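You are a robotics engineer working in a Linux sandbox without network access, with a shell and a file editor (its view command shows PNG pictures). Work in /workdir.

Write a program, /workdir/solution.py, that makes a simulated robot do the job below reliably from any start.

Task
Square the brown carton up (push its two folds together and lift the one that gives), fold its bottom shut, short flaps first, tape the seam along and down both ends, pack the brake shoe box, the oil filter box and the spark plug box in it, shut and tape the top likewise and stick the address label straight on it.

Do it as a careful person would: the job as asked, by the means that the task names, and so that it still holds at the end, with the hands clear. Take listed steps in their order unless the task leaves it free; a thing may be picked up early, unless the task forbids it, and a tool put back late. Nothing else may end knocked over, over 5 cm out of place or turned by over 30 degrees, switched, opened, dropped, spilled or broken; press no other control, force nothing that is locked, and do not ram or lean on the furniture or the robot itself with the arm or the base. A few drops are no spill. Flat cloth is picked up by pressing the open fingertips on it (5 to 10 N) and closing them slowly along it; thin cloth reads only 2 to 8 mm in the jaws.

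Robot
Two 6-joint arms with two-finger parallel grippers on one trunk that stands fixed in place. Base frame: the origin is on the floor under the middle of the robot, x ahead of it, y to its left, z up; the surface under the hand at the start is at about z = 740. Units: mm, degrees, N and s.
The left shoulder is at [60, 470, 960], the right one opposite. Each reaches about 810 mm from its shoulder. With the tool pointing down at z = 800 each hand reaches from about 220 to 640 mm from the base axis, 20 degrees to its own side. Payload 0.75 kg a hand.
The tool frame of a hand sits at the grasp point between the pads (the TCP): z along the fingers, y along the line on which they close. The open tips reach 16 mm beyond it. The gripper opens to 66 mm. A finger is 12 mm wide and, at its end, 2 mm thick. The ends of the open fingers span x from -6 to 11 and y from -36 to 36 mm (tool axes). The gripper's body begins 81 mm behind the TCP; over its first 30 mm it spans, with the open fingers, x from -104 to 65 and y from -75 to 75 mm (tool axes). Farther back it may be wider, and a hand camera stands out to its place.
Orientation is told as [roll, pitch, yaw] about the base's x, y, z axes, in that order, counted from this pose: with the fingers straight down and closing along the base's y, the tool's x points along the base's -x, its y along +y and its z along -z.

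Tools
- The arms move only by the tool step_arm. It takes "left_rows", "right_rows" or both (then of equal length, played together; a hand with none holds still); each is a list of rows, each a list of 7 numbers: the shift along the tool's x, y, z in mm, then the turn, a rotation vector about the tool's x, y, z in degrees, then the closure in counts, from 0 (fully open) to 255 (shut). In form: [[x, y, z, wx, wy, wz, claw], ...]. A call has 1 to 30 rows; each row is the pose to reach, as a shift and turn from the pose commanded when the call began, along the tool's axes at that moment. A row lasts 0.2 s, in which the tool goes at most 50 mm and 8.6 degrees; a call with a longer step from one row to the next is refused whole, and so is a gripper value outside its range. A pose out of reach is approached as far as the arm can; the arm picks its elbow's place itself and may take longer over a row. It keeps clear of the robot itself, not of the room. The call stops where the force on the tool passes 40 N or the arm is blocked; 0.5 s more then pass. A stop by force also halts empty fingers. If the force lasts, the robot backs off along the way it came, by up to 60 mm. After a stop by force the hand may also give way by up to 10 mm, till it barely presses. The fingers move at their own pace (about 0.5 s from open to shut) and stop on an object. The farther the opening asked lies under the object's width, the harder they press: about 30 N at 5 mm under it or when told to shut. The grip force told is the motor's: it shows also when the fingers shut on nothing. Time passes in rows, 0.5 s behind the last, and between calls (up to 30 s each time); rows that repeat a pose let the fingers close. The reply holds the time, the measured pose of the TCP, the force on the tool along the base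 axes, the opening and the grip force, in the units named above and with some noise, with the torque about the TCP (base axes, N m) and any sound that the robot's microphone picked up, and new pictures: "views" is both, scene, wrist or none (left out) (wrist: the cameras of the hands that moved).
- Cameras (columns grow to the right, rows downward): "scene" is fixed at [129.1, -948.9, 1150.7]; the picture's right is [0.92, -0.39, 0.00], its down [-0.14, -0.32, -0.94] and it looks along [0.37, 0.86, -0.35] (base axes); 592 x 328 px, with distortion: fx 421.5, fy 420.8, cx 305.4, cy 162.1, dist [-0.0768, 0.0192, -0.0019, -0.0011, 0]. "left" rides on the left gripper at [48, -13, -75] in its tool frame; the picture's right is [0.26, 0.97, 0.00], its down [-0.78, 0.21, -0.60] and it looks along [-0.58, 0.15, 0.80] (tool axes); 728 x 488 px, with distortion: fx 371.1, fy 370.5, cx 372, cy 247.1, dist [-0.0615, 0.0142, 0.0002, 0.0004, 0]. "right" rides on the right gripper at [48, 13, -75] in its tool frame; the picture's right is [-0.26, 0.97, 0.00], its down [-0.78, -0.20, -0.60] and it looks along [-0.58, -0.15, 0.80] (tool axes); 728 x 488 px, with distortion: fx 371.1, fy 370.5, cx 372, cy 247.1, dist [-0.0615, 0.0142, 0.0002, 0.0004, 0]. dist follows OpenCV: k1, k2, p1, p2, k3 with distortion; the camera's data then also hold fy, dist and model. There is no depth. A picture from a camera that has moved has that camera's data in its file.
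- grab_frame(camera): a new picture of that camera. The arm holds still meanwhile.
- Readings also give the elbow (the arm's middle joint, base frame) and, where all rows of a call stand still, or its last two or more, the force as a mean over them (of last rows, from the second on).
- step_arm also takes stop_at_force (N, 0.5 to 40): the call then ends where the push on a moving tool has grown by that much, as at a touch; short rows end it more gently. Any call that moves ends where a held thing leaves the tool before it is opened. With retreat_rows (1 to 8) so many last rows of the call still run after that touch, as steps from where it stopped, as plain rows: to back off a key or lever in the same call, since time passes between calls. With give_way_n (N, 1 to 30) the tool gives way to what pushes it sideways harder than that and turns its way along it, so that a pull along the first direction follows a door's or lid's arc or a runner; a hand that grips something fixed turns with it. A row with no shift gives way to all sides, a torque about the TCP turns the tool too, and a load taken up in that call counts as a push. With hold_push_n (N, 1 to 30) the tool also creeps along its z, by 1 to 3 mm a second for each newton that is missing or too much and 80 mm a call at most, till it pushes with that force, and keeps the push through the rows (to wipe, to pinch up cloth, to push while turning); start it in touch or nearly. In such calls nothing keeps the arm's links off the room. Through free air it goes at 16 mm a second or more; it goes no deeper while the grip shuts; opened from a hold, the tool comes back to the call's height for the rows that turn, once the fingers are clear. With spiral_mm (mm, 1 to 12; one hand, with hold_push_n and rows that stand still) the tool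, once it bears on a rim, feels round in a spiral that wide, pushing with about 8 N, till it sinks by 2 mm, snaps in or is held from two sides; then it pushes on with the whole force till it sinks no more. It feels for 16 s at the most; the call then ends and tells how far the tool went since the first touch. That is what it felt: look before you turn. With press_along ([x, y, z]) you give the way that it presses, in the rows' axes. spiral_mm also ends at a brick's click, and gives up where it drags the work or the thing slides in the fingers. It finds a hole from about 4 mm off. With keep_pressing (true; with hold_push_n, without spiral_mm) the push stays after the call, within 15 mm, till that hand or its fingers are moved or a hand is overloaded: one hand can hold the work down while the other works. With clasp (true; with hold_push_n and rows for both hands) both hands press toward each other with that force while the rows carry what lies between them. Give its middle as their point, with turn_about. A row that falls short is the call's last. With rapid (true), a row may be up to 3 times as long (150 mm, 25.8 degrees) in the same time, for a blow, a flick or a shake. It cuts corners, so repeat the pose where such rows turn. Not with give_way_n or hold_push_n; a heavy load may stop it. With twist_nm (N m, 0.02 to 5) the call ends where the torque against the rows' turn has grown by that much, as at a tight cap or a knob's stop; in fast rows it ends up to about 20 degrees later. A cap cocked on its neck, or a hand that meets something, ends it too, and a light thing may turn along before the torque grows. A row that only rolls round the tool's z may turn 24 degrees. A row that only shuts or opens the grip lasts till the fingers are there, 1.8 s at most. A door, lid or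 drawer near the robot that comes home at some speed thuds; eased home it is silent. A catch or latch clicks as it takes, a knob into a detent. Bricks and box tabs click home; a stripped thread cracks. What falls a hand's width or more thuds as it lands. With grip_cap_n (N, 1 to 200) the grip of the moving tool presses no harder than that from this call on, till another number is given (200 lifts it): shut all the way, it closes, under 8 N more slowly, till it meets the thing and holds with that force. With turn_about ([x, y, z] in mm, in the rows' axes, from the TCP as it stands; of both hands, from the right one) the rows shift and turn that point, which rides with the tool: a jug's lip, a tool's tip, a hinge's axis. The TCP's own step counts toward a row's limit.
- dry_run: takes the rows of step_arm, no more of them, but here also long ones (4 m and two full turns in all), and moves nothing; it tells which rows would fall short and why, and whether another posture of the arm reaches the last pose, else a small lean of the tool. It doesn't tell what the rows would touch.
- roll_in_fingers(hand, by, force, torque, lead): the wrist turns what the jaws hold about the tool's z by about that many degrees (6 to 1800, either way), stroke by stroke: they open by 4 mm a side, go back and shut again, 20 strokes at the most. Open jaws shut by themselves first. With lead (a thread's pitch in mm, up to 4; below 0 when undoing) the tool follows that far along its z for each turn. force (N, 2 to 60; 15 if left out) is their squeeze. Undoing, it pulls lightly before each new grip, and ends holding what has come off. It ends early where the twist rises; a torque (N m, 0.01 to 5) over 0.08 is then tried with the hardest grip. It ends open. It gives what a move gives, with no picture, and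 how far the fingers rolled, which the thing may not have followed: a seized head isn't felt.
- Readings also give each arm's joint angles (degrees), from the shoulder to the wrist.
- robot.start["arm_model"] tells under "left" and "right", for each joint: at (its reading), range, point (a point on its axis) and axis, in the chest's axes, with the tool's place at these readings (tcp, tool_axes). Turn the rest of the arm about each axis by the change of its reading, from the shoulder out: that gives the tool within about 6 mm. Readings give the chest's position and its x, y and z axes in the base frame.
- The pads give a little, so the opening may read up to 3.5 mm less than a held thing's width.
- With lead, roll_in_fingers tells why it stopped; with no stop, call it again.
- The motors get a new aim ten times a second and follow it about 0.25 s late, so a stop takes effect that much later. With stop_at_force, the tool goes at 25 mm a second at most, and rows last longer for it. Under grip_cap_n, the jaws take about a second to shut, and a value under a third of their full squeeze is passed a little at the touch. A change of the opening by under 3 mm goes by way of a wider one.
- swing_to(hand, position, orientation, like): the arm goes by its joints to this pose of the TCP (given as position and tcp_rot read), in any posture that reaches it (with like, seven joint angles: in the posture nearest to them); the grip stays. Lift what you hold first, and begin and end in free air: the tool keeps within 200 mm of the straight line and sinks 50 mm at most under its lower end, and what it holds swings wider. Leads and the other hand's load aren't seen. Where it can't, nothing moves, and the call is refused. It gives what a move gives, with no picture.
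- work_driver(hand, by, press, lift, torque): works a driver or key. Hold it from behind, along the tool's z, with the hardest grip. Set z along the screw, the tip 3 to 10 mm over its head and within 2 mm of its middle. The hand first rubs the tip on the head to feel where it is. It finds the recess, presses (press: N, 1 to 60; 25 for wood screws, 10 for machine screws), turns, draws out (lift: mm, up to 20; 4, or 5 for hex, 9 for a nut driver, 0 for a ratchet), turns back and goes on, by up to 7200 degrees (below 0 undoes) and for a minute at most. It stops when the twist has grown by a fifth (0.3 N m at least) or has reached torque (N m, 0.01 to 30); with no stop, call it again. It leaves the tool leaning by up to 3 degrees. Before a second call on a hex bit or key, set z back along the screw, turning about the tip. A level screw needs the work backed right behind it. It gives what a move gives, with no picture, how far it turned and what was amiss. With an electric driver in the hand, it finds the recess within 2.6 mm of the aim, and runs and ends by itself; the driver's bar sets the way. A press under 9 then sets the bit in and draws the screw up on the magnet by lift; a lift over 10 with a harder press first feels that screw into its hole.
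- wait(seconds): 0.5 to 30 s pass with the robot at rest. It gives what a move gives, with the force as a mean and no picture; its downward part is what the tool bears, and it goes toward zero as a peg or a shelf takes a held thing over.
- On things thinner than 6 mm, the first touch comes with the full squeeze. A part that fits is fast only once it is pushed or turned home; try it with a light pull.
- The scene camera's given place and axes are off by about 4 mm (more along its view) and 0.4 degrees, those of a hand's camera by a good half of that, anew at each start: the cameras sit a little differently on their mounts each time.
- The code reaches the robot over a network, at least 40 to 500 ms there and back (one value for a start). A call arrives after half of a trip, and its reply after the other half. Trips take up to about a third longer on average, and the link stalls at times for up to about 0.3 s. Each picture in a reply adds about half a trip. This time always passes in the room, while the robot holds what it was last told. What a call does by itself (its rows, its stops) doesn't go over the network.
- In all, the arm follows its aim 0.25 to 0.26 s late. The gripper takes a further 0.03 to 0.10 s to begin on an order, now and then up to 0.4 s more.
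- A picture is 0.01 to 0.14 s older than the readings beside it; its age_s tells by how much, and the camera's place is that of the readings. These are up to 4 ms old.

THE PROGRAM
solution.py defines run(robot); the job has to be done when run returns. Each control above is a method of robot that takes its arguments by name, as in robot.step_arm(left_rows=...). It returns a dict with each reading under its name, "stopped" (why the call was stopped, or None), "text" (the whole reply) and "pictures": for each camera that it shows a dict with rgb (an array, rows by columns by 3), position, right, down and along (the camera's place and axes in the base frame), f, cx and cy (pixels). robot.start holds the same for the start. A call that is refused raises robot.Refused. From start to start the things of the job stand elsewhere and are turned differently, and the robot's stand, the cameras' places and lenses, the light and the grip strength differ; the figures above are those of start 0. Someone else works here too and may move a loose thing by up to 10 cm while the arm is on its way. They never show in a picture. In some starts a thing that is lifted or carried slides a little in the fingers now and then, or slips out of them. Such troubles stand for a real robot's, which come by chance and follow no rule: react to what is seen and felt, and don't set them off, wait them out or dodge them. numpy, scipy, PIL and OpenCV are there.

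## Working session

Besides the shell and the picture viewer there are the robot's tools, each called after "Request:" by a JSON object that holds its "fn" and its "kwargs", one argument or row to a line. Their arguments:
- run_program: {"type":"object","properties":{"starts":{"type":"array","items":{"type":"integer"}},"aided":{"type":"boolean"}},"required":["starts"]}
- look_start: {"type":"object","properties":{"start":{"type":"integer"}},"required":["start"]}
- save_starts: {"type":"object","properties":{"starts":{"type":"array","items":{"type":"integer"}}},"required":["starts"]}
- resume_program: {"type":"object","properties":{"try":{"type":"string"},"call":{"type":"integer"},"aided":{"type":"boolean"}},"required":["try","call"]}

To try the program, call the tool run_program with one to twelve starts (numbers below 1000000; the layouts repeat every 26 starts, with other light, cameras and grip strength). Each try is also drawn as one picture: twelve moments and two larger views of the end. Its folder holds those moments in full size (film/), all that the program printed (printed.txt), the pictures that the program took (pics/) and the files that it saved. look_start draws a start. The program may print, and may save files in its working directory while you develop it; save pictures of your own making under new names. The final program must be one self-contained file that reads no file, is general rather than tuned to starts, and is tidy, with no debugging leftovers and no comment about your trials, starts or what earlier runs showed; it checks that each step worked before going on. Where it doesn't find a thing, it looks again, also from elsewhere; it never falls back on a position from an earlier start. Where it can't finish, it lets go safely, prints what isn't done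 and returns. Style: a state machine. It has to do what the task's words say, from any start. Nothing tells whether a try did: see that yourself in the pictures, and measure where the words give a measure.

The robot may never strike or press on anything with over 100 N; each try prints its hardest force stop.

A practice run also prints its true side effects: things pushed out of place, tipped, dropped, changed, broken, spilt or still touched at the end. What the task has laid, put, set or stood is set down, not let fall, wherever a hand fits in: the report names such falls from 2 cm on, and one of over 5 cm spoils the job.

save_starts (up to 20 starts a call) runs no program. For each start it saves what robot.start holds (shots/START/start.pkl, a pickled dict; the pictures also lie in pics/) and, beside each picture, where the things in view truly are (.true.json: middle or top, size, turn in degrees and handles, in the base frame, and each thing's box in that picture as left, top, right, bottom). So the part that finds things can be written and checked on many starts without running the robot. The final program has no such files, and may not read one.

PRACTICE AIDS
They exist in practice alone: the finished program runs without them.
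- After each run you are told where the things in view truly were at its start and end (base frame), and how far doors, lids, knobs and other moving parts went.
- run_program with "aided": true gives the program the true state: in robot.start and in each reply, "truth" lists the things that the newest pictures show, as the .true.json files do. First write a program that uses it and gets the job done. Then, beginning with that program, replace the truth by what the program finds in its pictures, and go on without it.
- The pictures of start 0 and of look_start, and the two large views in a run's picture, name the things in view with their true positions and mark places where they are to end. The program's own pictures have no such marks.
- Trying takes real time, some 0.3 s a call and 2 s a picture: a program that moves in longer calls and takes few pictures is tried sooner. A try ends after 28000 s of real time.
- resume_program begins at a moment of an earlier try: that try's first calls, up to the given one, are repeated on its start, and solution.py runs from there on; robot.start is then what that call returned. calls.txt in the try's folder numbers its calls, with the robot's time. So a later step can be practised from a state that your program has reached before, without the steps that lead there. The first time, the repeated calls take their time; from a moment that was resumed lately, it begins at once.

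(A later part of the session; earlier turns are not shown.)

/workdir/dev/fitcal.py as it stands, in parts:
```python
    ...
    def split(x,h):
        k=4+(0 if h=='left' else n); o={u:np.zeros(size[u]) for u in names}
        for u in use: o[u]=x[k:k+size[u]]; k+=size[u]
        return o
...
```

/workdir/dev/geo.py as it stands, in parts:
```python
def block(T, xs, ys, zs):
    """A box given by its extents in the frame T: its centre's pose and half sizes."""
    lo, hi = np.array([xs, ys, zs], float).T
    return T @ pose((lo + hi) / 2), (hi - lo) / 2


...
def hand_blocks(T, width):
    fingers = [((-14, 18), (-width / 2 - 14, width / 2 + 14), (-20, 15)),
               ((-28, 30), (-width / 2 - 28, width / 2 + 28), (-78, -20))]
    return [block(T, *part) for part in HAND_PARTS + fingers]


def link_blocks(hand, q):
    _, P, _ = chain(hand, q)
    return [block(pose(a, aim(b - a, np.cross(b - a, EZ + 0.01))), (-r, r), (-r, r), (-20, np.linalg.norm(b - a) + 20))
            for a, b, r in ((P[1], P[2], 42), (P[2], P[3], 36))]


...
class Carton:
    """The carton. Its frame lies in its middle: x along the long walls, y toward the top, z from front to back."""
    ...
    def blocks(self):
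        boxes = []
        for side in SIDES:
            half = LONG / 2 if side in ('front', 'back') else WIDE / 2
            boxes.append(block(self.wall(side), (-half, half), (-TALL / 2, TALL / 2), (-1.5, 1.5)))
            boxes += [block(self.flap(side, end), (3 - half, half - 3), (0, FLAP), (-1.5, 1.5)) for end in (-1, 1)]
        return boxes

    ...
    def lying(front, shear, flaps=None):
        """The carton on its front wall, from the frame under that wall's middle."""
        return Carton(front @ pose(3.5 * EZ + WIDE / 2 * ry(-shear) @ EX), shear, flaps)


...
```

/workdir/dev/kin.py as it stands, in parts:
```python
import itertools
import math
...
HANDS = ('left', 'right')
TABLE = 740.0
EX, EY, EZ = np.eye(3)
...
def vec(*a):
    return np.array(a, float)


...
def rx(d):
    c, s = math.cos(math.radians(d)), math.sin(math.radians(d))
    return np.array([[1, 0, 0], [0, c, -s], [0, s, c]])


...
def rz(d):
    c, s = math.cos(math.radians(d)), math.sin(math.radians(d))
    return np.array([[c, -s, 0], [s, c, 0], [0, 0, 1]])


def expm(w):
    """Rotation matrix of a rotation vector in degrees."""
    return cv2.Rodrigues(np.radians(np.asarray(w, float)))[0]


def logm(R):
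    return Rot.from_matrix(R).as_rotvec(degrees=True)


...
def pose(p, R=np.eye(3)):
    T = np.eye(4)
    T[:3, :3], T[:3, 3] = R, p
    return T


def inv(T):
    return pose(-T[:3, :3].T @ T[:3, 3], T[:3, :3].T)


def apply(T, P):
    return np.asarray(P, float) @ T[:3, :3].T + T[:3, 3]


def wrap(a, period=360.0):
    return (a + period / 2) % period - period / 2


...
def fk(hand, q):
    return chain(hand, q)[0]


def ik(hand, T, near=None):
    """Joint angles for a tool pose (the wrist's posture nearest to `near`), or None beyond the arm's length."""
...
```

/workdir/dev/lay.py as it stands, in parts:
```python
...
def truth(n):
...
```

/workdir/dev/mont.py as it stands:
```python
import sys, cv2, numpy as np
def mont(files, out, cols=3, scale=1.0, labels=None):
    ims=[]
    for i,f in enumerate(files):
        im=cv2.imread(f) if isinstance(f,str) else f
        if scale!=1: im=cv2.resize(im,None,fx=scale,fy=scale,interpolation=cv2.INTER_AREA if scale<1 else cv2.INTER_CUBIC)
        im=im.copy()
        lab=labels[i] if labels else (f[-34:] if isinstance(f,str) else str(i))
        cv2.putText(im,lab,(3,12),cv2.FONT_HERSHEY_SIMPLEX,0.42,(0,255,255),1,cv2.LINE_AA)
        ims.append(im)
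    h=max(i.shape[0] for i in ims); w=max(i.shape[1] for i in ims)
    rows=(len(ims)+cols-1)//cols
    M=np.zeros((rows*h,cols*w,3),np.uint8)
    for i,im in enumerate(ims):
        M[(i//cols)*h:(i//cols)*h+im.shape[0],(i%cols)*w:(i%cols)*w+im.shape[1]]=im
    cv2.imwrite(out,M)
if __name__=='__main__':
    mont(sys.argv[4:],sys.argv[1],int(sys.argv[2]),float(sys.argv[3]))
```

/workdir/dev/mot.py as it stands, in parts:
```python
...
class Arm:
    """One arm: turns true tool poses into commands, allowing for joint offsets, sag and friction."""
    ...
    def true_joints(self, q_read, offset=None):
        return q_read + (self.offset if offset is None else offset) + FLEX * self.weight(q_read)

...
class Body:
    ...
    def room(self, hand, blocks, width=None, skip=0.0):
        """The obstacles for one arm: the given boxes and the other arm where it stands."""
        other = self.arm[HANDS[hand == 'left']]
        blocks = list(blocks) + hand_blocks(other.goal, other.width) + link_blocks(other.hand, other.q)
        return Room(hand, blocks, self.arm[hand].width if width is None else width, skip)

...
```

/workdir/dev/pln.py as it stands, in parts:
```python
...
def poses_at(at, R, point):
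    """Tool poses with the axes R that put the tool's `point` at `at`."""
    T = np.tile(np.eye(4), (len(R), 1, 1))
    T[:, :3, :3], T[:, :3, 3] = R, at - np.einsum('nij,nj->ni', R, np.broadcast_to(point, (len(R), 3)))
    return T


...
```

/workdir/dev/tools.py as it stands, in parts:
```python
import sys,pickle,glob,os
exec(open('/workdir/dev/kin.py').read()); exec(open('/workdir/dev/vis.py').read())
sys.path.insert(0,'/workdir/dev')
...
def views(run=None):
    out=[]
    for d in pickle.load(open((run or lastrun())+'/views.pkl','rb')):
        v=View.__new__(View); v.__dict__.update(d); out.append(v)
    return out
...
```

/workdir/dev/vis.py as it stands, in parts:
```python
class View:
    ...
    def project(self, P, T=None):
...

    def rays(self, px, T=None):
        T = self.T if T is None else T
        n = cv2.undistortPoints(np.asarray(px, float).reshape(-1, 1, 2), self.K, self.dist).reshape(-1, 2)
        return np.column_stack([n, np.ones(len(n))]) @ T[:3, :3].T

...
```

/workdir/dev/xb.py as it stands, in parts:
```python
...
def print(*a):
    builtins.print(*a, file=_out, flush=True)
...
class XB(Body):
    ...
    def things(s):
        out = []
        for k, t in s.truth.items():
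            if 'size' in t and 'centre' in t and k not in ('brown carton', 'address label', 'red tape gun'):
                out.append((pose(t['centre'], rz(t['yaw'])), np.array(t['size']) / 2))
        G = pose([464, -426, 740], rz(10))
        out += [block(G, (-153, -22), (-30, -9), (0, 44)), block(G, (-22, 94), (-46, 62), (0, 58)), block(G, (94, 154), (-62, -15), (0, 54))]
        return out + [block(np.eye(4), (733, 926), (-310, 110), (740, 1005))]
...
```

View /workdir/view/a.png

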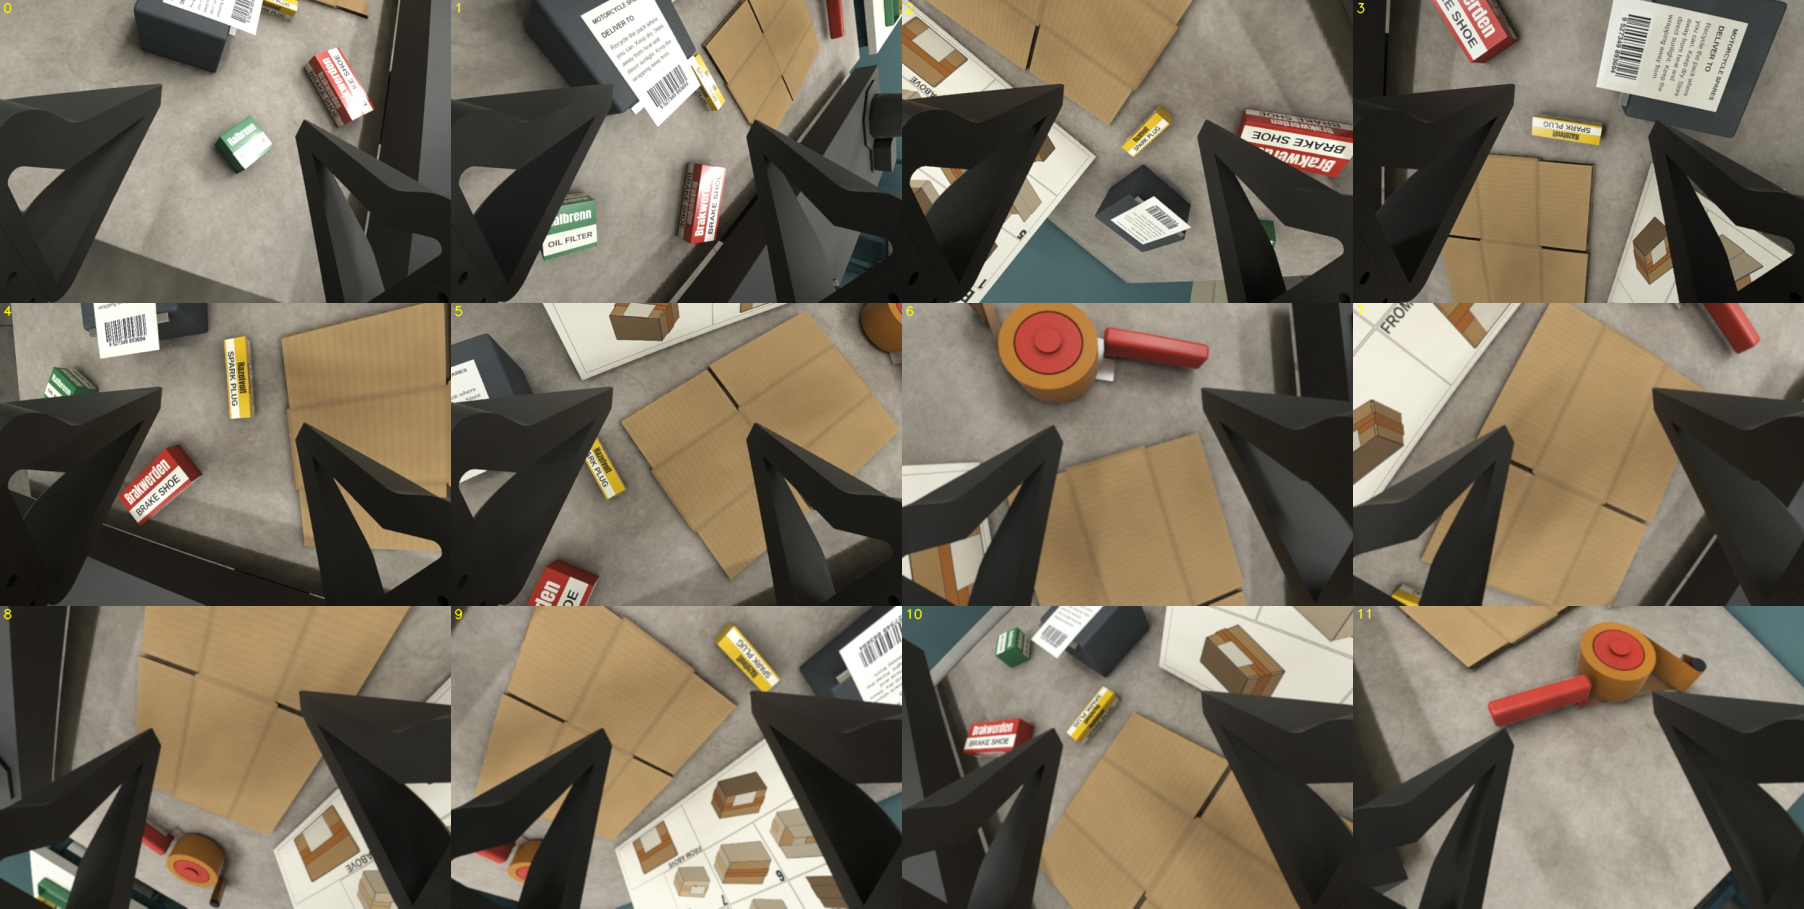

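```bash
cd /workdir/dev
cat > /tmp/m.py <<'E'
exec(open('/workdir/dev/tools.py').read())
ims=[]; labs=[]
def chroma(rgb):
    f=cv2.GaussianBlur(rgb.astype(np.float32),(0,0),1.0)+6; L=np.log(f)
    return L[...,0]-L[...,1],L[...,1]-L[...,2],f.max(-1)
for d in sorted(glob.glob('/workdir/runs/051_*'))[:8]:
    V=views(d)
    for cam in ('left','right','scene'):
        A=[chroma(v.rgb) for v in V if v.camera==cam]
        a,b,m=[np.concatenate([x[i].ravel() for x in A]) for i in range(3)]
        k=(m>90)&(m<225)&(np.abs(a-.05)<.1)&(np.abs(b-.05)<.12)
        a0,b0=np.median(a[k]),np.median(b[k])
        k2=m>60
        H=np.histogram2d(b[k2]-b0,a[k2]-a0,bins=(300,300),range=((-.4,2.0),(-1,1.4)))[0]
        im=np.clip(np.log1p(H*(8 if cam=='scene' else 1))*32,0,255).astype(np.uint8); im=cv2.applyColorMap(im,cv2.COLORMAP_INFERNO)
        for t in np.arange(-1,2.01,.2):
            u=int((t+1)*125); cv2.line(im,(u,0),(u,4 if abs(t)>.01 else 300),(90,90,90)); u=int((t+.4)*125); cv2.line(im,(0,u),(4 if abs(t)>.01 else 300,u),(90,90,90))
        ims.append(im); labs.append(f'{d[-7:]} {cam} {a0:.2f} {b0:.2f} {np.median(m[k]):.0f}')
mont(ims,'/workdir/view/a.png',6,1,labs)
E
python3 /tmp/m.py
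```

```text
(no output)
```

View /workdir/view/a.png

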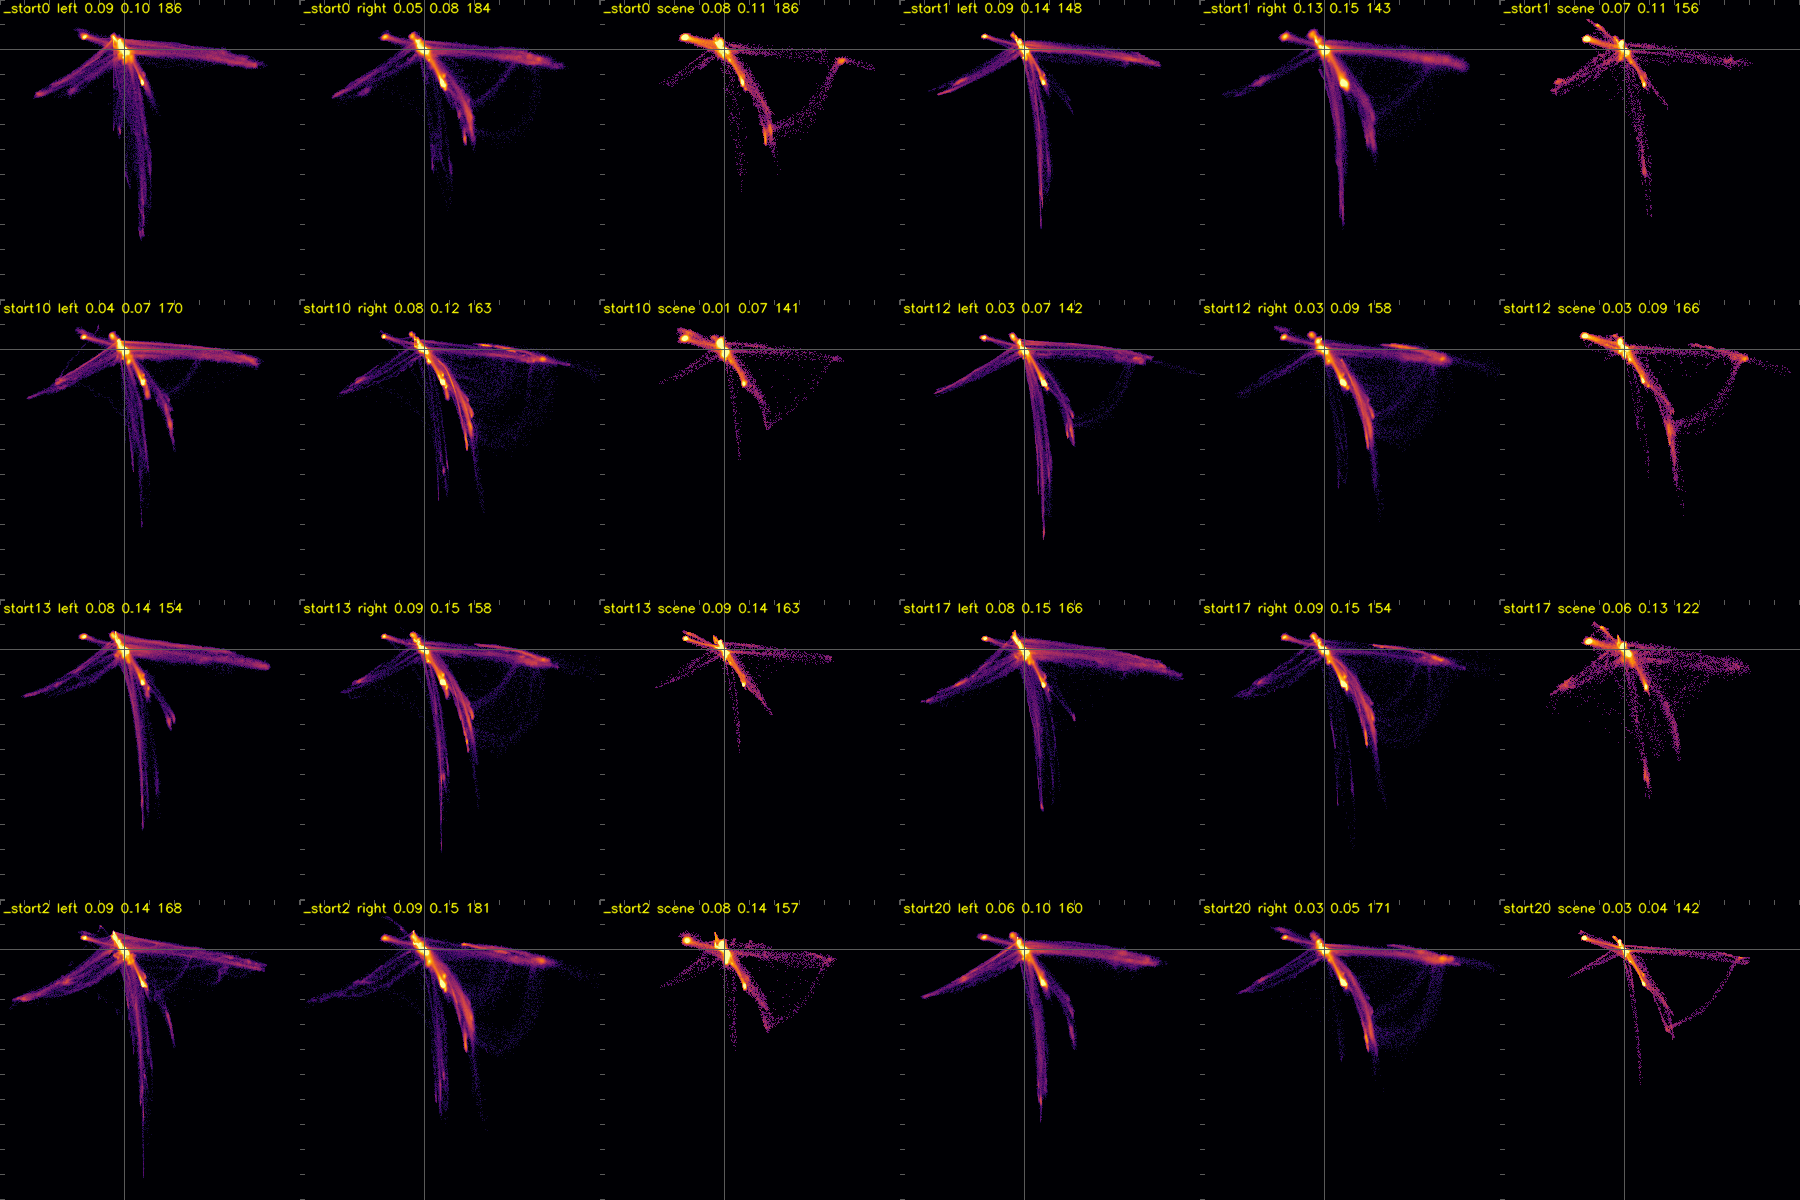

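```bash
cd /workdir/dev; cat > per.py <<'E'


def ramp(x, a, b):
    return np.clip((x - a) / (b - a), 0, 1)


class Colours(dict):
    """How much each pixel of a picture looks like each material, judged against the table's grey."""

    HUES = {'card': (58, 17, 0.16), 'tape': (59, 13, 0.5), 'red': (4, 24, 0.22), 'yellow': (85, 11, 0.32), 'green': (152, 24, 0.16)}

    def __init__(self, rgb, grey=None):
        self.smooth = cv2.GaussianBlur(rgb.astype(np.float32), (0, 0), 0.9)
        log = np.log(self.smooth + 6)
        a, b = log[..., 0] - log[..., 1], log[..., 1] - log[..., 2]
        light = self.smooth.max(-1)
        table = (light > 90) & (light < 225) & (np.abs(a - 0.06) < 0.1) & (np.abs(b - 0.1) < 0.12)
        self.share = table.mean()
        self.grey = np.median([a[table], b[table]], axis=1) if self.share > 0.01 else vec(0.07, 0.11)
        self.light = light / (np.percentile(light[table], 60) if self.share > 0.01 else 160)
        grey = self.grey if grey is None else grey
        self.strength, self.hue = cv2.cartToPolar(a - float(grey[0]), b - float(grey[1]), angleInDegrees=True)

    def __missing__(self, name):
        if '+' in name:
            image = np.max([self[part] for part in name.split('+')], 0)
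        elif name == 'white':
            image = ramp(self.light, 1.1, 1.25) * ramp(self.strength, 0.2, 0.12)
        elif name == 'dark':
            image = ramp(self.light, 0.62, 0.48) * ramp(self.strength, 0.36, 0.26)
        else:
            hue, spread, least = self.HUES[name]
            image = (ramp(np.abs(wrap(self.hue - hue)), spread + 5, spread - 2) * ramp(self.light, 0.14, 0.24)
                     * ramp(self.strength, 0.75 * least, 1.25 * least))
        self[name] = image.astype(np.float32)
        return self[name]


def sample(image, px):
    """The image's values at pixels given as an array of rows by columns by 2."""
    px = px.astype(np.float32)
    return cv2.remap(image, px[..., 0], px[..., 1], cv2.INTER_LINEAR)


class Prism:
    """A convex solid: an outline (anticlockwise) raised between two heights."""

    def __init__(self, outline, low, high):
        a = np.array(outline, float)
        k, side = len(a), np.roll(a, -1, 0) - a
        out = np.column_stack([side[:, 1], -side[:, 0], np.zeros(k)]) / np.linalg.norm(side, axis=1)[:, None]
        self.normals, self.levels = np.vstack([out, -EZ, EZ]), np.append((out[:, :2] * a).sum(1), [-low, high])
        bottom, top, i = np.insert(a, 2, low, 1), np.insert(a, 2, high, 1), np.arange(k)
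        self.starts, self.ends = np.vstack([bottom, top, bottom]), np.vstack([np.roll(bottom, -1, 0), np.roll(top, -1, 0), top])
        self.faces = np.column_stack([np.tile(i, 3), np.concatenate([0 * i + k, 0 * i + k + 1, (i - 1) % k])])

    def entry(self, T, eye, rays):
        """How far along each ray it is met; infinite where it is missed."""
        height = self.levels - self.normals @ apply(inv(T), eye)
        rate = rays @ T[:3, :3] @ self.normals.T + 1e-12
        at = height / rate
        first, last = np.where(rate < 0, at, 0).max(1), np.where(rate > 0, at, np.inf).min(1)
        return np.where(first < last, first, np.inf)

    def rim(self, eye, spacing):
        """Points on its outline as seen from the eye, and the outward direction at each."""
        facing = self.normals @ eye > self.levels
        edge = np.flatnonzero(facing[self.faces].sum(1) == 1)
        along = self.ends[edge] - self.starts[edge]
        count = np.floor(np.linalg.norm(along, axis=1) / spacing + edge * 0.618 % 1).astype(int)
        which = np.repeat(np.arange(len(edge)), count)
        share = (np.arange(count.sum()) - np.repeat(np.cumsum(count) - count, count) + 0.5) / count[which]
        points = self.starts[edge][which] + share[:, None] * along[which]
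        out = np.cross(points - eye, along[which])
        out *= np.sign((out * self.normals[self.faces[edge][which]].sum(1)).sum(1))[:, None]
        return points, out / (np.linalg.norm(out, axis=1)[:, None] + 1e-9)


@functools.lru_cache(400)
def brick(x, y, z):
    return Prism([(-x, -y), (x, -y), (x, y), (-x, y)], -z, z)


def drum(x, y, radius, low, high):
    return Prism([(x + radius * math.cos(a), y + radius * math.sin(a)) for a in np.linspace(0, 2 * math.pi, 32, endpoint=False)], low, high)


def solids(blocks, colour=None):
    return [(T, brick(*half), colour) for T, half in blocks]


def outline(view, shape, around, spacing):
    """The visible outline of a shape: each point's solid, its place on that, and place and outward way in the room."""
    eye = view.T[:3, 3]
    spacing = max(spacing, 3 * np.linalg.norm(shape[0][0][:3, 3] - eye) / view.K[0, 0])
    rims = [solid.rim(apply(inv(T), eye), spacing) if colour else (np.zeros((0, 3)),) * 2 for T, solid, colour in shape]
    part = np.repeat(np.arange(len(shape)), [len(r[0]) for r in rims])
    local = np.vstack([r[0] for r in rims])
    world = np.vstack([apply(s[0], r[0]) for s, r in zip(shape, rims)])
    out = np.vstack([r[1] @ s[0][:3, :3].T for s, r in zip(shape, rims)])
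    depth = (world - eye) @ view.T[:3, 2]
    keep = (depth > 30) & (world[:, 2] > TABLE - 2)
    pixel = depth[:, None] / view.K[0, 0]
    colours = np.array([str(s[2]) for s in shape])[part]
    for T, solid, colour in shape:
        for gap in (1.5, 4.5):
            met = solid.entry(T, eye, world + gap * pixel * out - eye)
            keep &= (met > 1) & ((colours != colour) | np.isinf(met))
    part, local, world, out, pixel = part[keep], local[keep], world[keep], out[keep], pixel[keep]
    keep = np.ones(len(part), bool)
    for T, solid, _ in around + view.robot:
        keep &= solid.entry(T, eye, world + 2 * pixel * out - eye) > 1
    return part[keep], local[keep], world[keep], (out * pixel)[keep]


class Match:
    """Where a picture shows the outline of a shape, looked for within `reach` pixels of where it is expected."""

    def __init__(self, view, shape, around, reach, spacing):
        part, local, world, out = outline(view, shape, around, spacing)
        px = view.project(world)
        keep = view.shows(px)
        part, local, px, world, out = part[keep], local[keep], px[keep], world[keep], out[keep]
        self.view, self.expected, self.part = view, len(px), part
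        if not len(px):
            return
        way = view.project(world + out) - px
        along = view.project(world + np.cross(out, unit_rows(world - view.T[:3, 3]))) - px
        normal = unit_rows(along[:, ::-1] * (1, -1))
        normal *= np.sign((normal * way).sum(1))[:, None]
        steps = np.arange(-reach - 4, reach + 5)
        line = px[:, None] + steps[None, :, None] * normal[:, None]
        like = np.zeros(line.shape[:2])
        for colour in {shape[i][2] for i in part}:
            mine = np.array([shape[i][2] == colour for i in part])
            like[mine] = sample(view.colours[colour], line[mine])
        rgb, free = sample(view.colours.smooth, line), sample(view.free, line)
        slope = np.linalg.norm(rgb[:, 2:] - rgb[:, :-2], axis=-1)
        drop = (like[:, :-8] + like[:, 1:-7] + like[:, 2:-6] - like[:, 6:-2] - like[:, 7:-1] - like[:, 8:]) / 3
        peak = (slope[:, 3:-3] >= slope[:, 2:-4]) & (slope[:, 3:-3] > slope[:, 4:-2]) & (slope[:, 3:-3] > 9)
        good = peak & (drop > 0.35) & (free[:, :-8] * free[:, 4:-4] * free[:, 8:] > 0.9)
        score = good * drop ** 2 * np.sqrt(slope[:, 3:-3]) / (1 + (steps[4:-4] / reach) ** 2)
        found = np.flatnonzero(score.max(1) > 0)
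        best = score[found].argmax(1)
        a, b, c = (slope[found, best + k] for k in (2, 3, 4))
        shift = steps[best + 4] + (a - c) / (2 * (a - 2 * b + c))
        self.part, self.local, self.normal = part[found], local[found], normal[found]
        self.px = px[found] + shift[:, None] * self.normal

    def misses(self, frames, camera=None):
        """How many pixels the picture's outline lies outside the shape's, given the frames of its solids."""
        F = frames[self.part]
        world = np.einsum('nij,nj->ni', F[:, :3, :3], self.local) + F[:, :3, 3]
        return ((self.px - self.view.project(world, camera)) * self.normal).sum(1)


def unit_rows(a):
    return a / (np.linalg.norm(a, axis=-1, keepdims=True) + 1e-9)


def frames_of(shape):
    return np.array([s[0] for s in shape])


def descend(misses, x, doubt, scale, rounds=2, extra=None):
    """Robust Gauss-Newton steps; `doubt` is how far each unknown is expected to lie from zero."""
    for _ in range(rounds):
        r = misses(x)
        J = np.column_stack([(misses(x + 0.01 * e) - r) / 0.01 for e in np.eye(len(x))])
        weight = 0.3 / (scale ** 2 + r ** 2)
        H = J.T @ (J * weight[:, None]) + np.diag(1 / doubt ** 2)
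        x = x - np.linalg.solve(H, J.T @ (r * weight) + x / doubt ** 2)
    return x, np.sqrt(np.diag(np.linalg.inv(H)))


class Fit:
    """A shape, made by `build` from a few numbers, fitted to its outline in the pictures."""

    def __init__(self, views, build, doubt, around=(), reaches=(14, 8, 5, 3), spacing=5.0, start=None):
        self.x, self.error = np.zeros(len(doubt)) if start is None else start, np.array(doubt, float)
        self.support, self.count = 0.0, 0
        for reach in reaches:
            shape = build(self.x)
            tried = [Match(view, shape, list(around), max(3, round(reach * view.keen)), spacing) for view in views]
            matches = [m for m in tried if len(m.part)]
            if not matches:
                return

            def misses(x):
                frames = frames_of(build(x))
                return np.concatenate([m.misses(frames) for m in matches])

            self.x, self.error = descend(misses, self.x, np.array(doubt, float), max(1.0, reach / 4))
        self.count = int((np.abs(misses(self.x)) < 2.5).sum())
        self.support = self.count / sum(m.expected for m in tried)
        self.matches = matches


def shifted(T, x):
    """A pose moved over the table by x[0], x[1] and turned by x[2] degrees."""
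    return pose(T[:3, 3] + (x[0], x[1], 0), rz(x[2]) @ T[:3, :3])


def hunt(views, build, radius, turns_tried, around=(), step=8.0):
    """The shift and turn at which a shape's outline agrees best with the colours in the pictures."""
    axis = np.arange(-(radius // step), radius // step + 1) * step
    shifts = np.array([(x, y, 0) for x in axis for y in axis if math.hypot(x, y) <= radius + step / 2])
    best = (-np.inf, np.zeros(3))
    for turn in turns_tried:
        shape, score = build(vec(0, 0, turn)), np.zeros(len(shifts))
        for view in views:
            part, _, world, out = outline(view, shape, list(around), 2 * step)
            for colour in {shape[i][2] for i in part}:
                mine = np.array([shape[i][2] == colour for i in part])
                inner, outer = (view.project(world[mine] + side * step * unit_rows(out[mine]) + shifts[:, None]) for side in (-0.8, 0.8))
                like, free = view.colours[colour], view.free
                score += ((sample(like, inner) - sample(like, outer)) * sample(free, outer)).sum(1)
        if score.max() > best[0]:
            best = (score.max(), vec(*shifts[score.argmax(), :2], turn))
    return best[1]


def thickest(views, colour, height, size, barred=()):
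    """The place at a height over the table where the pictures show most of a colour within a square of that size."""
    grid = np.stack(np.meshgrid(np.arange(100, 900, 4.0), np.arange(-850, 650, 4.0), [TABLE + height], indexing='ij'), -1)[:, :, 0]
    seen, total = 1.0, 0.0
    for view in views:
        px, ray = view.project(grid), unit_rows(grid - view.T[:3, 3])
        weight = sample(view.free, px) * (ray @ view.T[:3, 2] > 0.3) * ray[..., 2] ** 2
        seen, total = seen + 3 * weight, total + weight * sample(view.colours[colour], px)
    share = cv2.blur(total / seen, (round(size / 4),) * 2)
    for point, radius in barred:
        share[np.linalg.norm(grid[..., :2] - point[:2], axis=-1) < radius] = 0
    return grid.reshape(-1, 3)[share.argmax()] * (1, 1, 0) + TABLE * EZ
E
python3 - <<'E'
s=open('/workdir/dev/kin.py').read()
if 'functools' not in s: open('/workdir/dev/kin.py','w').write(s.replace('import itertools','import functools\nimport itertools'))
s=open('/workdir/dev/vis.py').read()
if 'def shows' not in s:
    s=s.replace('''    def rays(self''','''    def shows(self, px):
        return sample(self.free, px[None])[0] > 0.9 if len(px) else np.zeros(0, bool)

    def rays(self''')
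    open('/workdir/dev/vis.py','w').write(s)
E
cat > /tmp/m.py <<'E'
exec(open('/workdir/dev/tools.py').read()); exec(open('/workdir/dev/per.py').read())
ims=[]
for d,idx in (('5',(0,2,10,11,12)),('17',(0,3,6,10,12)),('0',(1,4,7,11,12))):
    V=views('/workdir/runs/051_start'+d)
    for i in idx:
        v=V[i]; c=Colours(v.rgb); o=np.full(v.rgb.shape,128.)
        for k,col in (('dark',(0,0,0)),('white',(255,255,255)),('card',(100,170,210)),('tape',(255,0,255)),('red',(0,0,255)),('yellow',(0,255,255)),('green',(0,200,0))):
            o+=(vec(*col)-o)*c[k][...,None]
        ims.append(cv2.resize(o.astype(np.uint8),(728,488)))
mont(ims,'/workdir/view/a.png',5,0.5)
E
python3 /tmp/m.py
```

```text
(no output)
```

View /workdir/view/a.png

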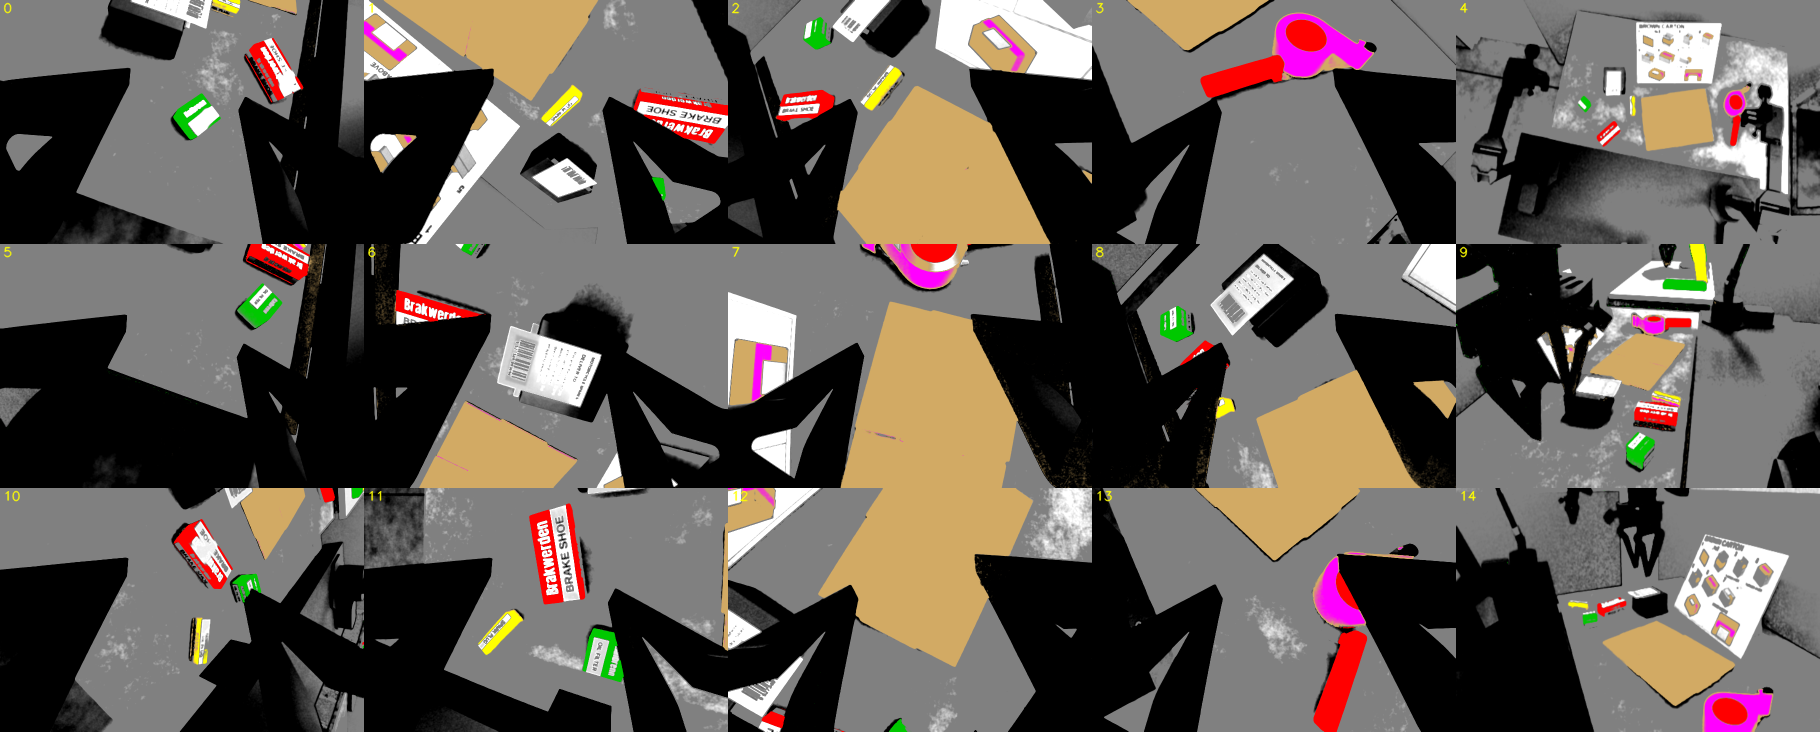

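```bash
cd /workdir/dev; python3 - <<'E'
s=open('per.py').read()
s=s.replace("keep &= (met > 1) & ((colours != colour) | np.isinf(met))","keep &= (met > 1) & ((colours != colour) & bool(colour) | np.isinf(met))")
s=s.replace('''    """A shape, made by `build` from a few numbers, fitted to its outline in the pictures."""

    def __init__(self, views, build, doubt, around=(), reaches=(14, 8, 5, 3), spacing=5.0, start=None):''','''    """A shape, made by `build` from a few numbers, fitted to its outline in the pictures; `place` moves the cameras."""

    def __init__(self, views, build, doubt, around=(), reaches=(14, 8, 5, 3), spacing=5.0, start=None, place=None):''')
s=s.replace('''                frames = frames_of(build(x))
                return np.concatenate([m.misses(frames) for m in matches])

            self.x, self.error = descend(misses, self.x, np.array(doubt, float), max(1.0, reach / 4))
''','''                frames = frames_of(build(x))
                return np.concatenate([m.misses(frames, place(m.view, x) if place else None) for m in matches])

            self.x, self.error = descend(misses, self.x, np.array(doubt, float), max(1.0, reach / 4))
            for view in views if place else ():
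                view.T = place(view, self.x)
''')
open('per.py','w').write(s)
E
cat > obj.py <<'E'


BOXES = {'brake shoe box': ('red', 116.0, 54.0, 34.0), 'oil filter box': ('green', 50.0, 50.0, 40.0),
         'spark plug box': ('yellow', 86.0, 24.0, 24.0)}
ROLL, HUB = drum(40, 8, 53.5, 5, 53), drum(40, 8, 36, 5, 54)
HANDLE = ((-153, -22), (-30, -9), (14, 44))
ROLLER = vec(142, -50, 29)


def box_shape(name, T):
    colour, length, width, height = BOXES[name]
    x, y = (-length / 2, length / 2), (-width / 2, width / 2)
    return solids([block(T, x, y, (height * 0.6, height))], colour + '+white') + solids([block(T, x, y, (0, height * 0.6))])


def gun_shape(T):
    return [(T, ROLL, 'tape'), (T, HUB, 'red')] + solids([block(T, *HANDLE)], 'red') + solids([block(T, (60, 154), (-62, 20), (4, 54))])


def feeder_shape(T):
    return solids([block(T, (-38, 38), (-83, 31), (74, 75))], 'white')


def flat_shape(T):
    return solids(Carton.lying(T @ pose(-75 * EX), 2).blocks(), 'card')


def board_shape(T):
    return solids([block(T @ pose((0, -96, 0), rx(-30)), (-210, 210), (0, 3), (0, 300))], 'white')


SHAPES = {'flat carton': flat_shape, 'tape gun': gun_shape, 'label feeder': feeder_shape, 'leaflet': board_shape,
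          **{name: functools.partial(box_shape, name) for name in BOXES}}
E
cat > pt.py <<'E'
# offline perception tools
import time
exec(open('/workdir/dev/tools.py').read())
for f in 'geo pln mot per obj'.split(): exec(open(f'/workdir/dev/{f}.py').read())
def prep(V):
    for v in V: v.colours=Colours(v.rgb)
    for cam in {v.camera for v in V}:
        g=np.median([v.colours.grey for v in V if v.camera==cam],0)
        for v in V:
            if v.camera==cam: v.colours=Colours(v.rgb,g)
    for v in V:
        v.free=np.zeros((v.h,v.w),np.float32); v.free[4:-4,4:-4]=1; v.keen=0.4 if v.camera=='scene' else 1
        v.robot=solids([block(np.eye(4),(-400,160),(-700,700),(800,833))])
        for h,(T,w) in v.arms.items():
            if h!=v.camera: v.robot+=solids(hand_blocks(T,w)+link_blocks(h,ik(h,T)))
        if v.camera!='scene':
            d=cv2.morphologyEx((v.colours['dark']>0.5).astype(np.uint8),cv2.MORPH_OPEN,np.ones((7,7))); d[:100]=0
            v.free[cv2.dilate(d,np.ones((7,7)))>0]=0
def fake_arm(h):
    a=Arm.__new__(Arm); a.hand=h; a.load=(0,np.zeros(3)); a.offset=np.zeros(6); return a
def true_things(d):
    T=pickle.load(open(d+'/truth.pkl','rb')); o={}
    P=lambda t,off=0:pose([*t['centre'][:2],740],rz(t['yaw']))@pose([off,0,0])
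    for k,n in (('brown carton','flat carton'),('red tape gun','tape gun'),('label feeder',)*2,('leaflet',)*2,*((b,b) for b in BOXES)):
        if k in T: o[n]=P(T[k],75 if k=='brown carton' else 0)
    return o
def overlay(v,shape,fit=None,s=1):
    im=cv2.resize(v.rgb[...,::-1],None,fx=s,fy=s,interpolation=cv2.INTER_CUBIC).copy()
    _,_,w,_=outline(v,shape,[],2)
    dot=lambda p,c:cv2.circle(im,tuple(int(a) for a in ((p+.5)*s-.5)*8),8 if s>1 else 5,c,-1,cv2.LINE_AA,3)
    for p in v.project(w):
        if abs(p).max()<2000: dot(p,(255,0,0))
    for m in (getattr(fit,'matches',[]) if fit else []):
        if m.view is v:
            for p in m.px: dot(p,(0,255,0))
    return im
E
cat > cal1.py <<'E'
exec(open('/workdir/dev/pt.py').read())
def calibrate(V,things,x,reaches,spacing):
    names=list(things); base=dict(things); A={h:fake_arm(h) for h in HANDS}
    for v in V:
        if v.camera!='scene': v.q0=A[v.camera].true_joints(v.q_read)
    @functools.lru_cache(64)
    def shape(name,*d): return SHAPES[name](shifted(base[name],d))
    @functools.lru_cache(64)
    def camera(v,*c):
        mount=pose(c[-6:-3],expm(c[-3:]))
        return v.told@mount if v.camera=='scene' else fk(v.camera,v.q0+c[:6])@v.local@mount
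    S={'left':slice(0,12),'right':slice(12,24),'scene':slice(24,30)}
    doubt=([2.5]*6+[2,2,3]+[.3]*3)*2+[4,4,7,.4,.4,.4]+[40,40,10]*len(names)
    f=Fit(V,lambda x:sum((shape(n,*x[30+3*i:33+3*i]) for i,n in enumerate(names)),[]),doubt,reaches=reaches,spacing=spacing,start=np.r_[x,np.zeros(3*len(names))],place=lambda v,x:camera(v,*x[S[v.camera]]))
    for i,n in enumerate(names): things[n]=shifted(base[n],f.x[30+3*i:33+3*i])
    return f
def locate(V,name,at,radius,turns,step=8):
    T=pose(at); x=hunt(V,lambda x:SHAPES[name](shifted(T,x)),radius,turns,step=step); T=shifted(T,x)
    f=Fit(V,lambda x:SHAPES[name](shifted(T,x)),[20,20,10]); return shifted(T,f.x),f
def err(T,U,per=360): 
    d=T[:2,3]-U[:2,3]; return f"{d[0]:5.1f}{d[1]:5.1f}{wrap(logm(T[:3,:3]@U[:3,:3].T)[2],per):5.1f}"
out={}
for d in sorted(glob.glob('/workdir/runs/051_*')):
    if len(sys.argv)>1 and d.split('start')[1] not in sys.argv[1:]: continue
    t0=time.time(); V=views(d); prep(V); U=true_things(d); th={}
    th['flat carton'],f=locate(V[-1:],'flat carton',thickest(V,'card',8,240),80,range(-180,0,10),12)
    if abs(logm(th['flat carton'][:3,:3]@U['flat carton'][:3,:3].T)[2])>90: th['flat carton']=th['flat carton']@pose(0*EX,rz(180))
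    line=f"{d[-7:]} c0 {err(th['flat carton'],U['flat carton'])}"
    f=calibrate(V,th,np.zeros(30),(70,45,25,14),14); t1=time.time()
    c=thickest(V,'tape',53,100); T,g=locate(V,'tape gun',c-vec(40,8,0),70,range(-60,61,12)); th['tape gun']=T
    for n,(col,l,w,h) in BOXES.items():
        th[n],g=locate(V,n,thickest(V,col,h,w+10,[(T[:3,3],200)]),32,range(0,180 if l>w else 90,15),5)
    t2=time.time()
    f=calibrate(V,th,f.x[:30],(14,8,5,3),7)
    for n,T in th.items(): line+=f" | {n[0]}{err(T,U[n],90 if 'oil' in n else 180) if n in U else ''}"
    print(line,f'sup {f.support:.2f} t {t1-t0:.0f} {t2-t1:.0f} {time.time()-t2:.0f}')
    out[d]=(f.x,f.error,th)
pickle.dump(out,open('/tmp/cal.pkl','wb'))
if len(sys.argv)==2:
    print(f.x[:30].reshape(5,6)); print(f.error[:30].reshape(5,6).round(2)*10)
    mont([overlay(v,sum((SHAPES[n](T) for n,T in th.items()),[]),f) for v in V[:12]],'/workdir/view/a.png',4,0.65)
E
python3 cal1.py
```

```text
_start0 c0   5.2  9.9 -0.1 | f  6.8  6.5  0.3 | t  7.1  4.5  0.1 | b  2.1  6.0  0.6 | o  3.0  4.6  0.7 | s  0.4  5.3  0.8 sup 0.90 t 2 3 2
_start1 c0 -22.9  5.1-10.2 | f  1.2  3.2 -0.2 | t -5.4 34.5-43.3 | b  0.8  3.8  0.0 | o -0.2  3.8  0.8 | s  0.4  2.9 -0.5 sup 0.88 t 3 2 2
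start10 c0  -2.5 -0.2 -0.3 | f  2.1 -2.7 -0.3 | t -4.4 -1.7 -1.3 | b  2.3 -2.6 -0.6 | o  2.3 -2.7  0.4 | s  2.0 -1.5  0.7 sup 0.82 t 2 2 2
start12 c0  -9.0  1.7 -1.6 | f -2.0 -0.2 -1.0 | t -9.4  0.4 -0.2 | b  5.0  0.4 -1.3 | o  5.7 -0.9 -0.8 | s  3.4  3.3 -1.2 sup 0.85 t 2 3 2
start13 c0  -2.1  1.5 -0.1 | f -4.8 -1.9 -0.2 | t -7.4 -0.5  0.3 | b -2.7 -1.0 -0.5 | o -2.2 -0.2 -0.4 | s -3.5 -1.6  0.4 sup 0.86 t 2 2 2
start17 c0   4.3  2.4 -1.1 | f -3.8 -1.1 -0.6 | t -8.3  0.3 -0.2 | b -1.6 -1.2 -0.1 | o -1.0 -0.6  0.3 | s -2.5 -1.3 -0.3 sup 0.90 t 2 2 2
_start2 c0   3.5  1.1 -0.4 | f -6.2  0.5  0.2 | t -8.6  3.1  0.3 | b -7.4  0.2 -0.1 | o -7.9 -0.2  2.0 | s -6.4  0.3 -0.2 sup 0.87 t 2 3 2
start20 c0   1.3 -1.7  0.0 | f -1.5  1.7  0.6 | t -2.1  4.4  0.4 | b -2.9  2.9 -0.0 | o -3.9  1.6  1.2 | s -3.6  3.3  0.3 sup 0.92 t 2 3 2
start21 c0   3.1 11.0  0.3 | f  5.2  5.3  0.6 | t  4.9  6.2  0.9 | b  1.2  3.4  0.5 | o  1.6  4.5 -0.0 | s  2.7  4.2  0.3 sup 0.89 t 2 3 2
start22 c0   4.9  8.3  0.7 | f  8.4  4.3  0.4 | t  6.7  4.9  0.3 | b  5.2  3.8 -0.0 | o  5.8  4.0  0.3 | s  6.9  3.9  0.1 sup 0.92 t 2 3 2
_start5 c0   1.5 -2.9 -0.2 | f -0.3  0.9 -0.0 | t -4.6  3.5  0.0 | b -1.1  1.8  0.3 | o -1.7  1.2  0.3 | s -0.4  0.7 -0.5 sup 0.90 t 2 3 2
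_start6 c0  19.4-21.1  1.8 | f -2.0  2.5  0.2 | t -3.9  3.0  0.2 | b -2.8  2.6  0.4 | o -3.6  2.5  0.3 | s -2.7  2.1  0.4 sup 0.91 t 2 3 2
```

```bash
cd /workdir/dev; sed -i 's/mont(\[overlay(v,sum((SHAPES\[n\](T) for n,T in th.items()),\[\]),f) for v in V\[:12\]\],.\/workdir\/view\/a.png.,4,0.65)/mont([overlay(V[i],sum((SHAPES[n](T) for n,T in th.items()),[]),f,1.3) for i in (4,5,6,11)],"\/workdir\/view\/a.png",2,1)/' cal1.py; python3 cal1.py 20
```

```text
start20 c0   1.3 -1.7  0.0 | f -1.5  1.7  0.6 | t -2.1  4.4  0.4 | b -2.9  2.9 -0.0 | o -3.9  1.6  1.2 | s -3.6  3.3  0.3 sup 0.92 t 3 3 2
[[-0.3  0.4  0.3  1.8  1.6 -1.9]
 [ 1.8 -1.6 -3.9  0.   0.  -0. ]
 [ 0.7  0.1  0.5 -1.2 -0.3  0.6]
 [ 0.7  3.  -1.5 -0.2 -0.2 -0.1]
 [-0.3  2.5  0.6 -0.1  0.1 -0.6]]
[[ 0.4  0.9  1.   0.3  0.4  3.1]
 [ 4.1  4.6  5.3  0.7  1.8  2.4]
 [ 0.4  0.9  0.9  0.3  0.4  3. ]
 [ 5.2  4.6  4.1  0.7  1.8  2.4]
 [33.6 31.7 15.7  1.7  1.9  1.2]]
```

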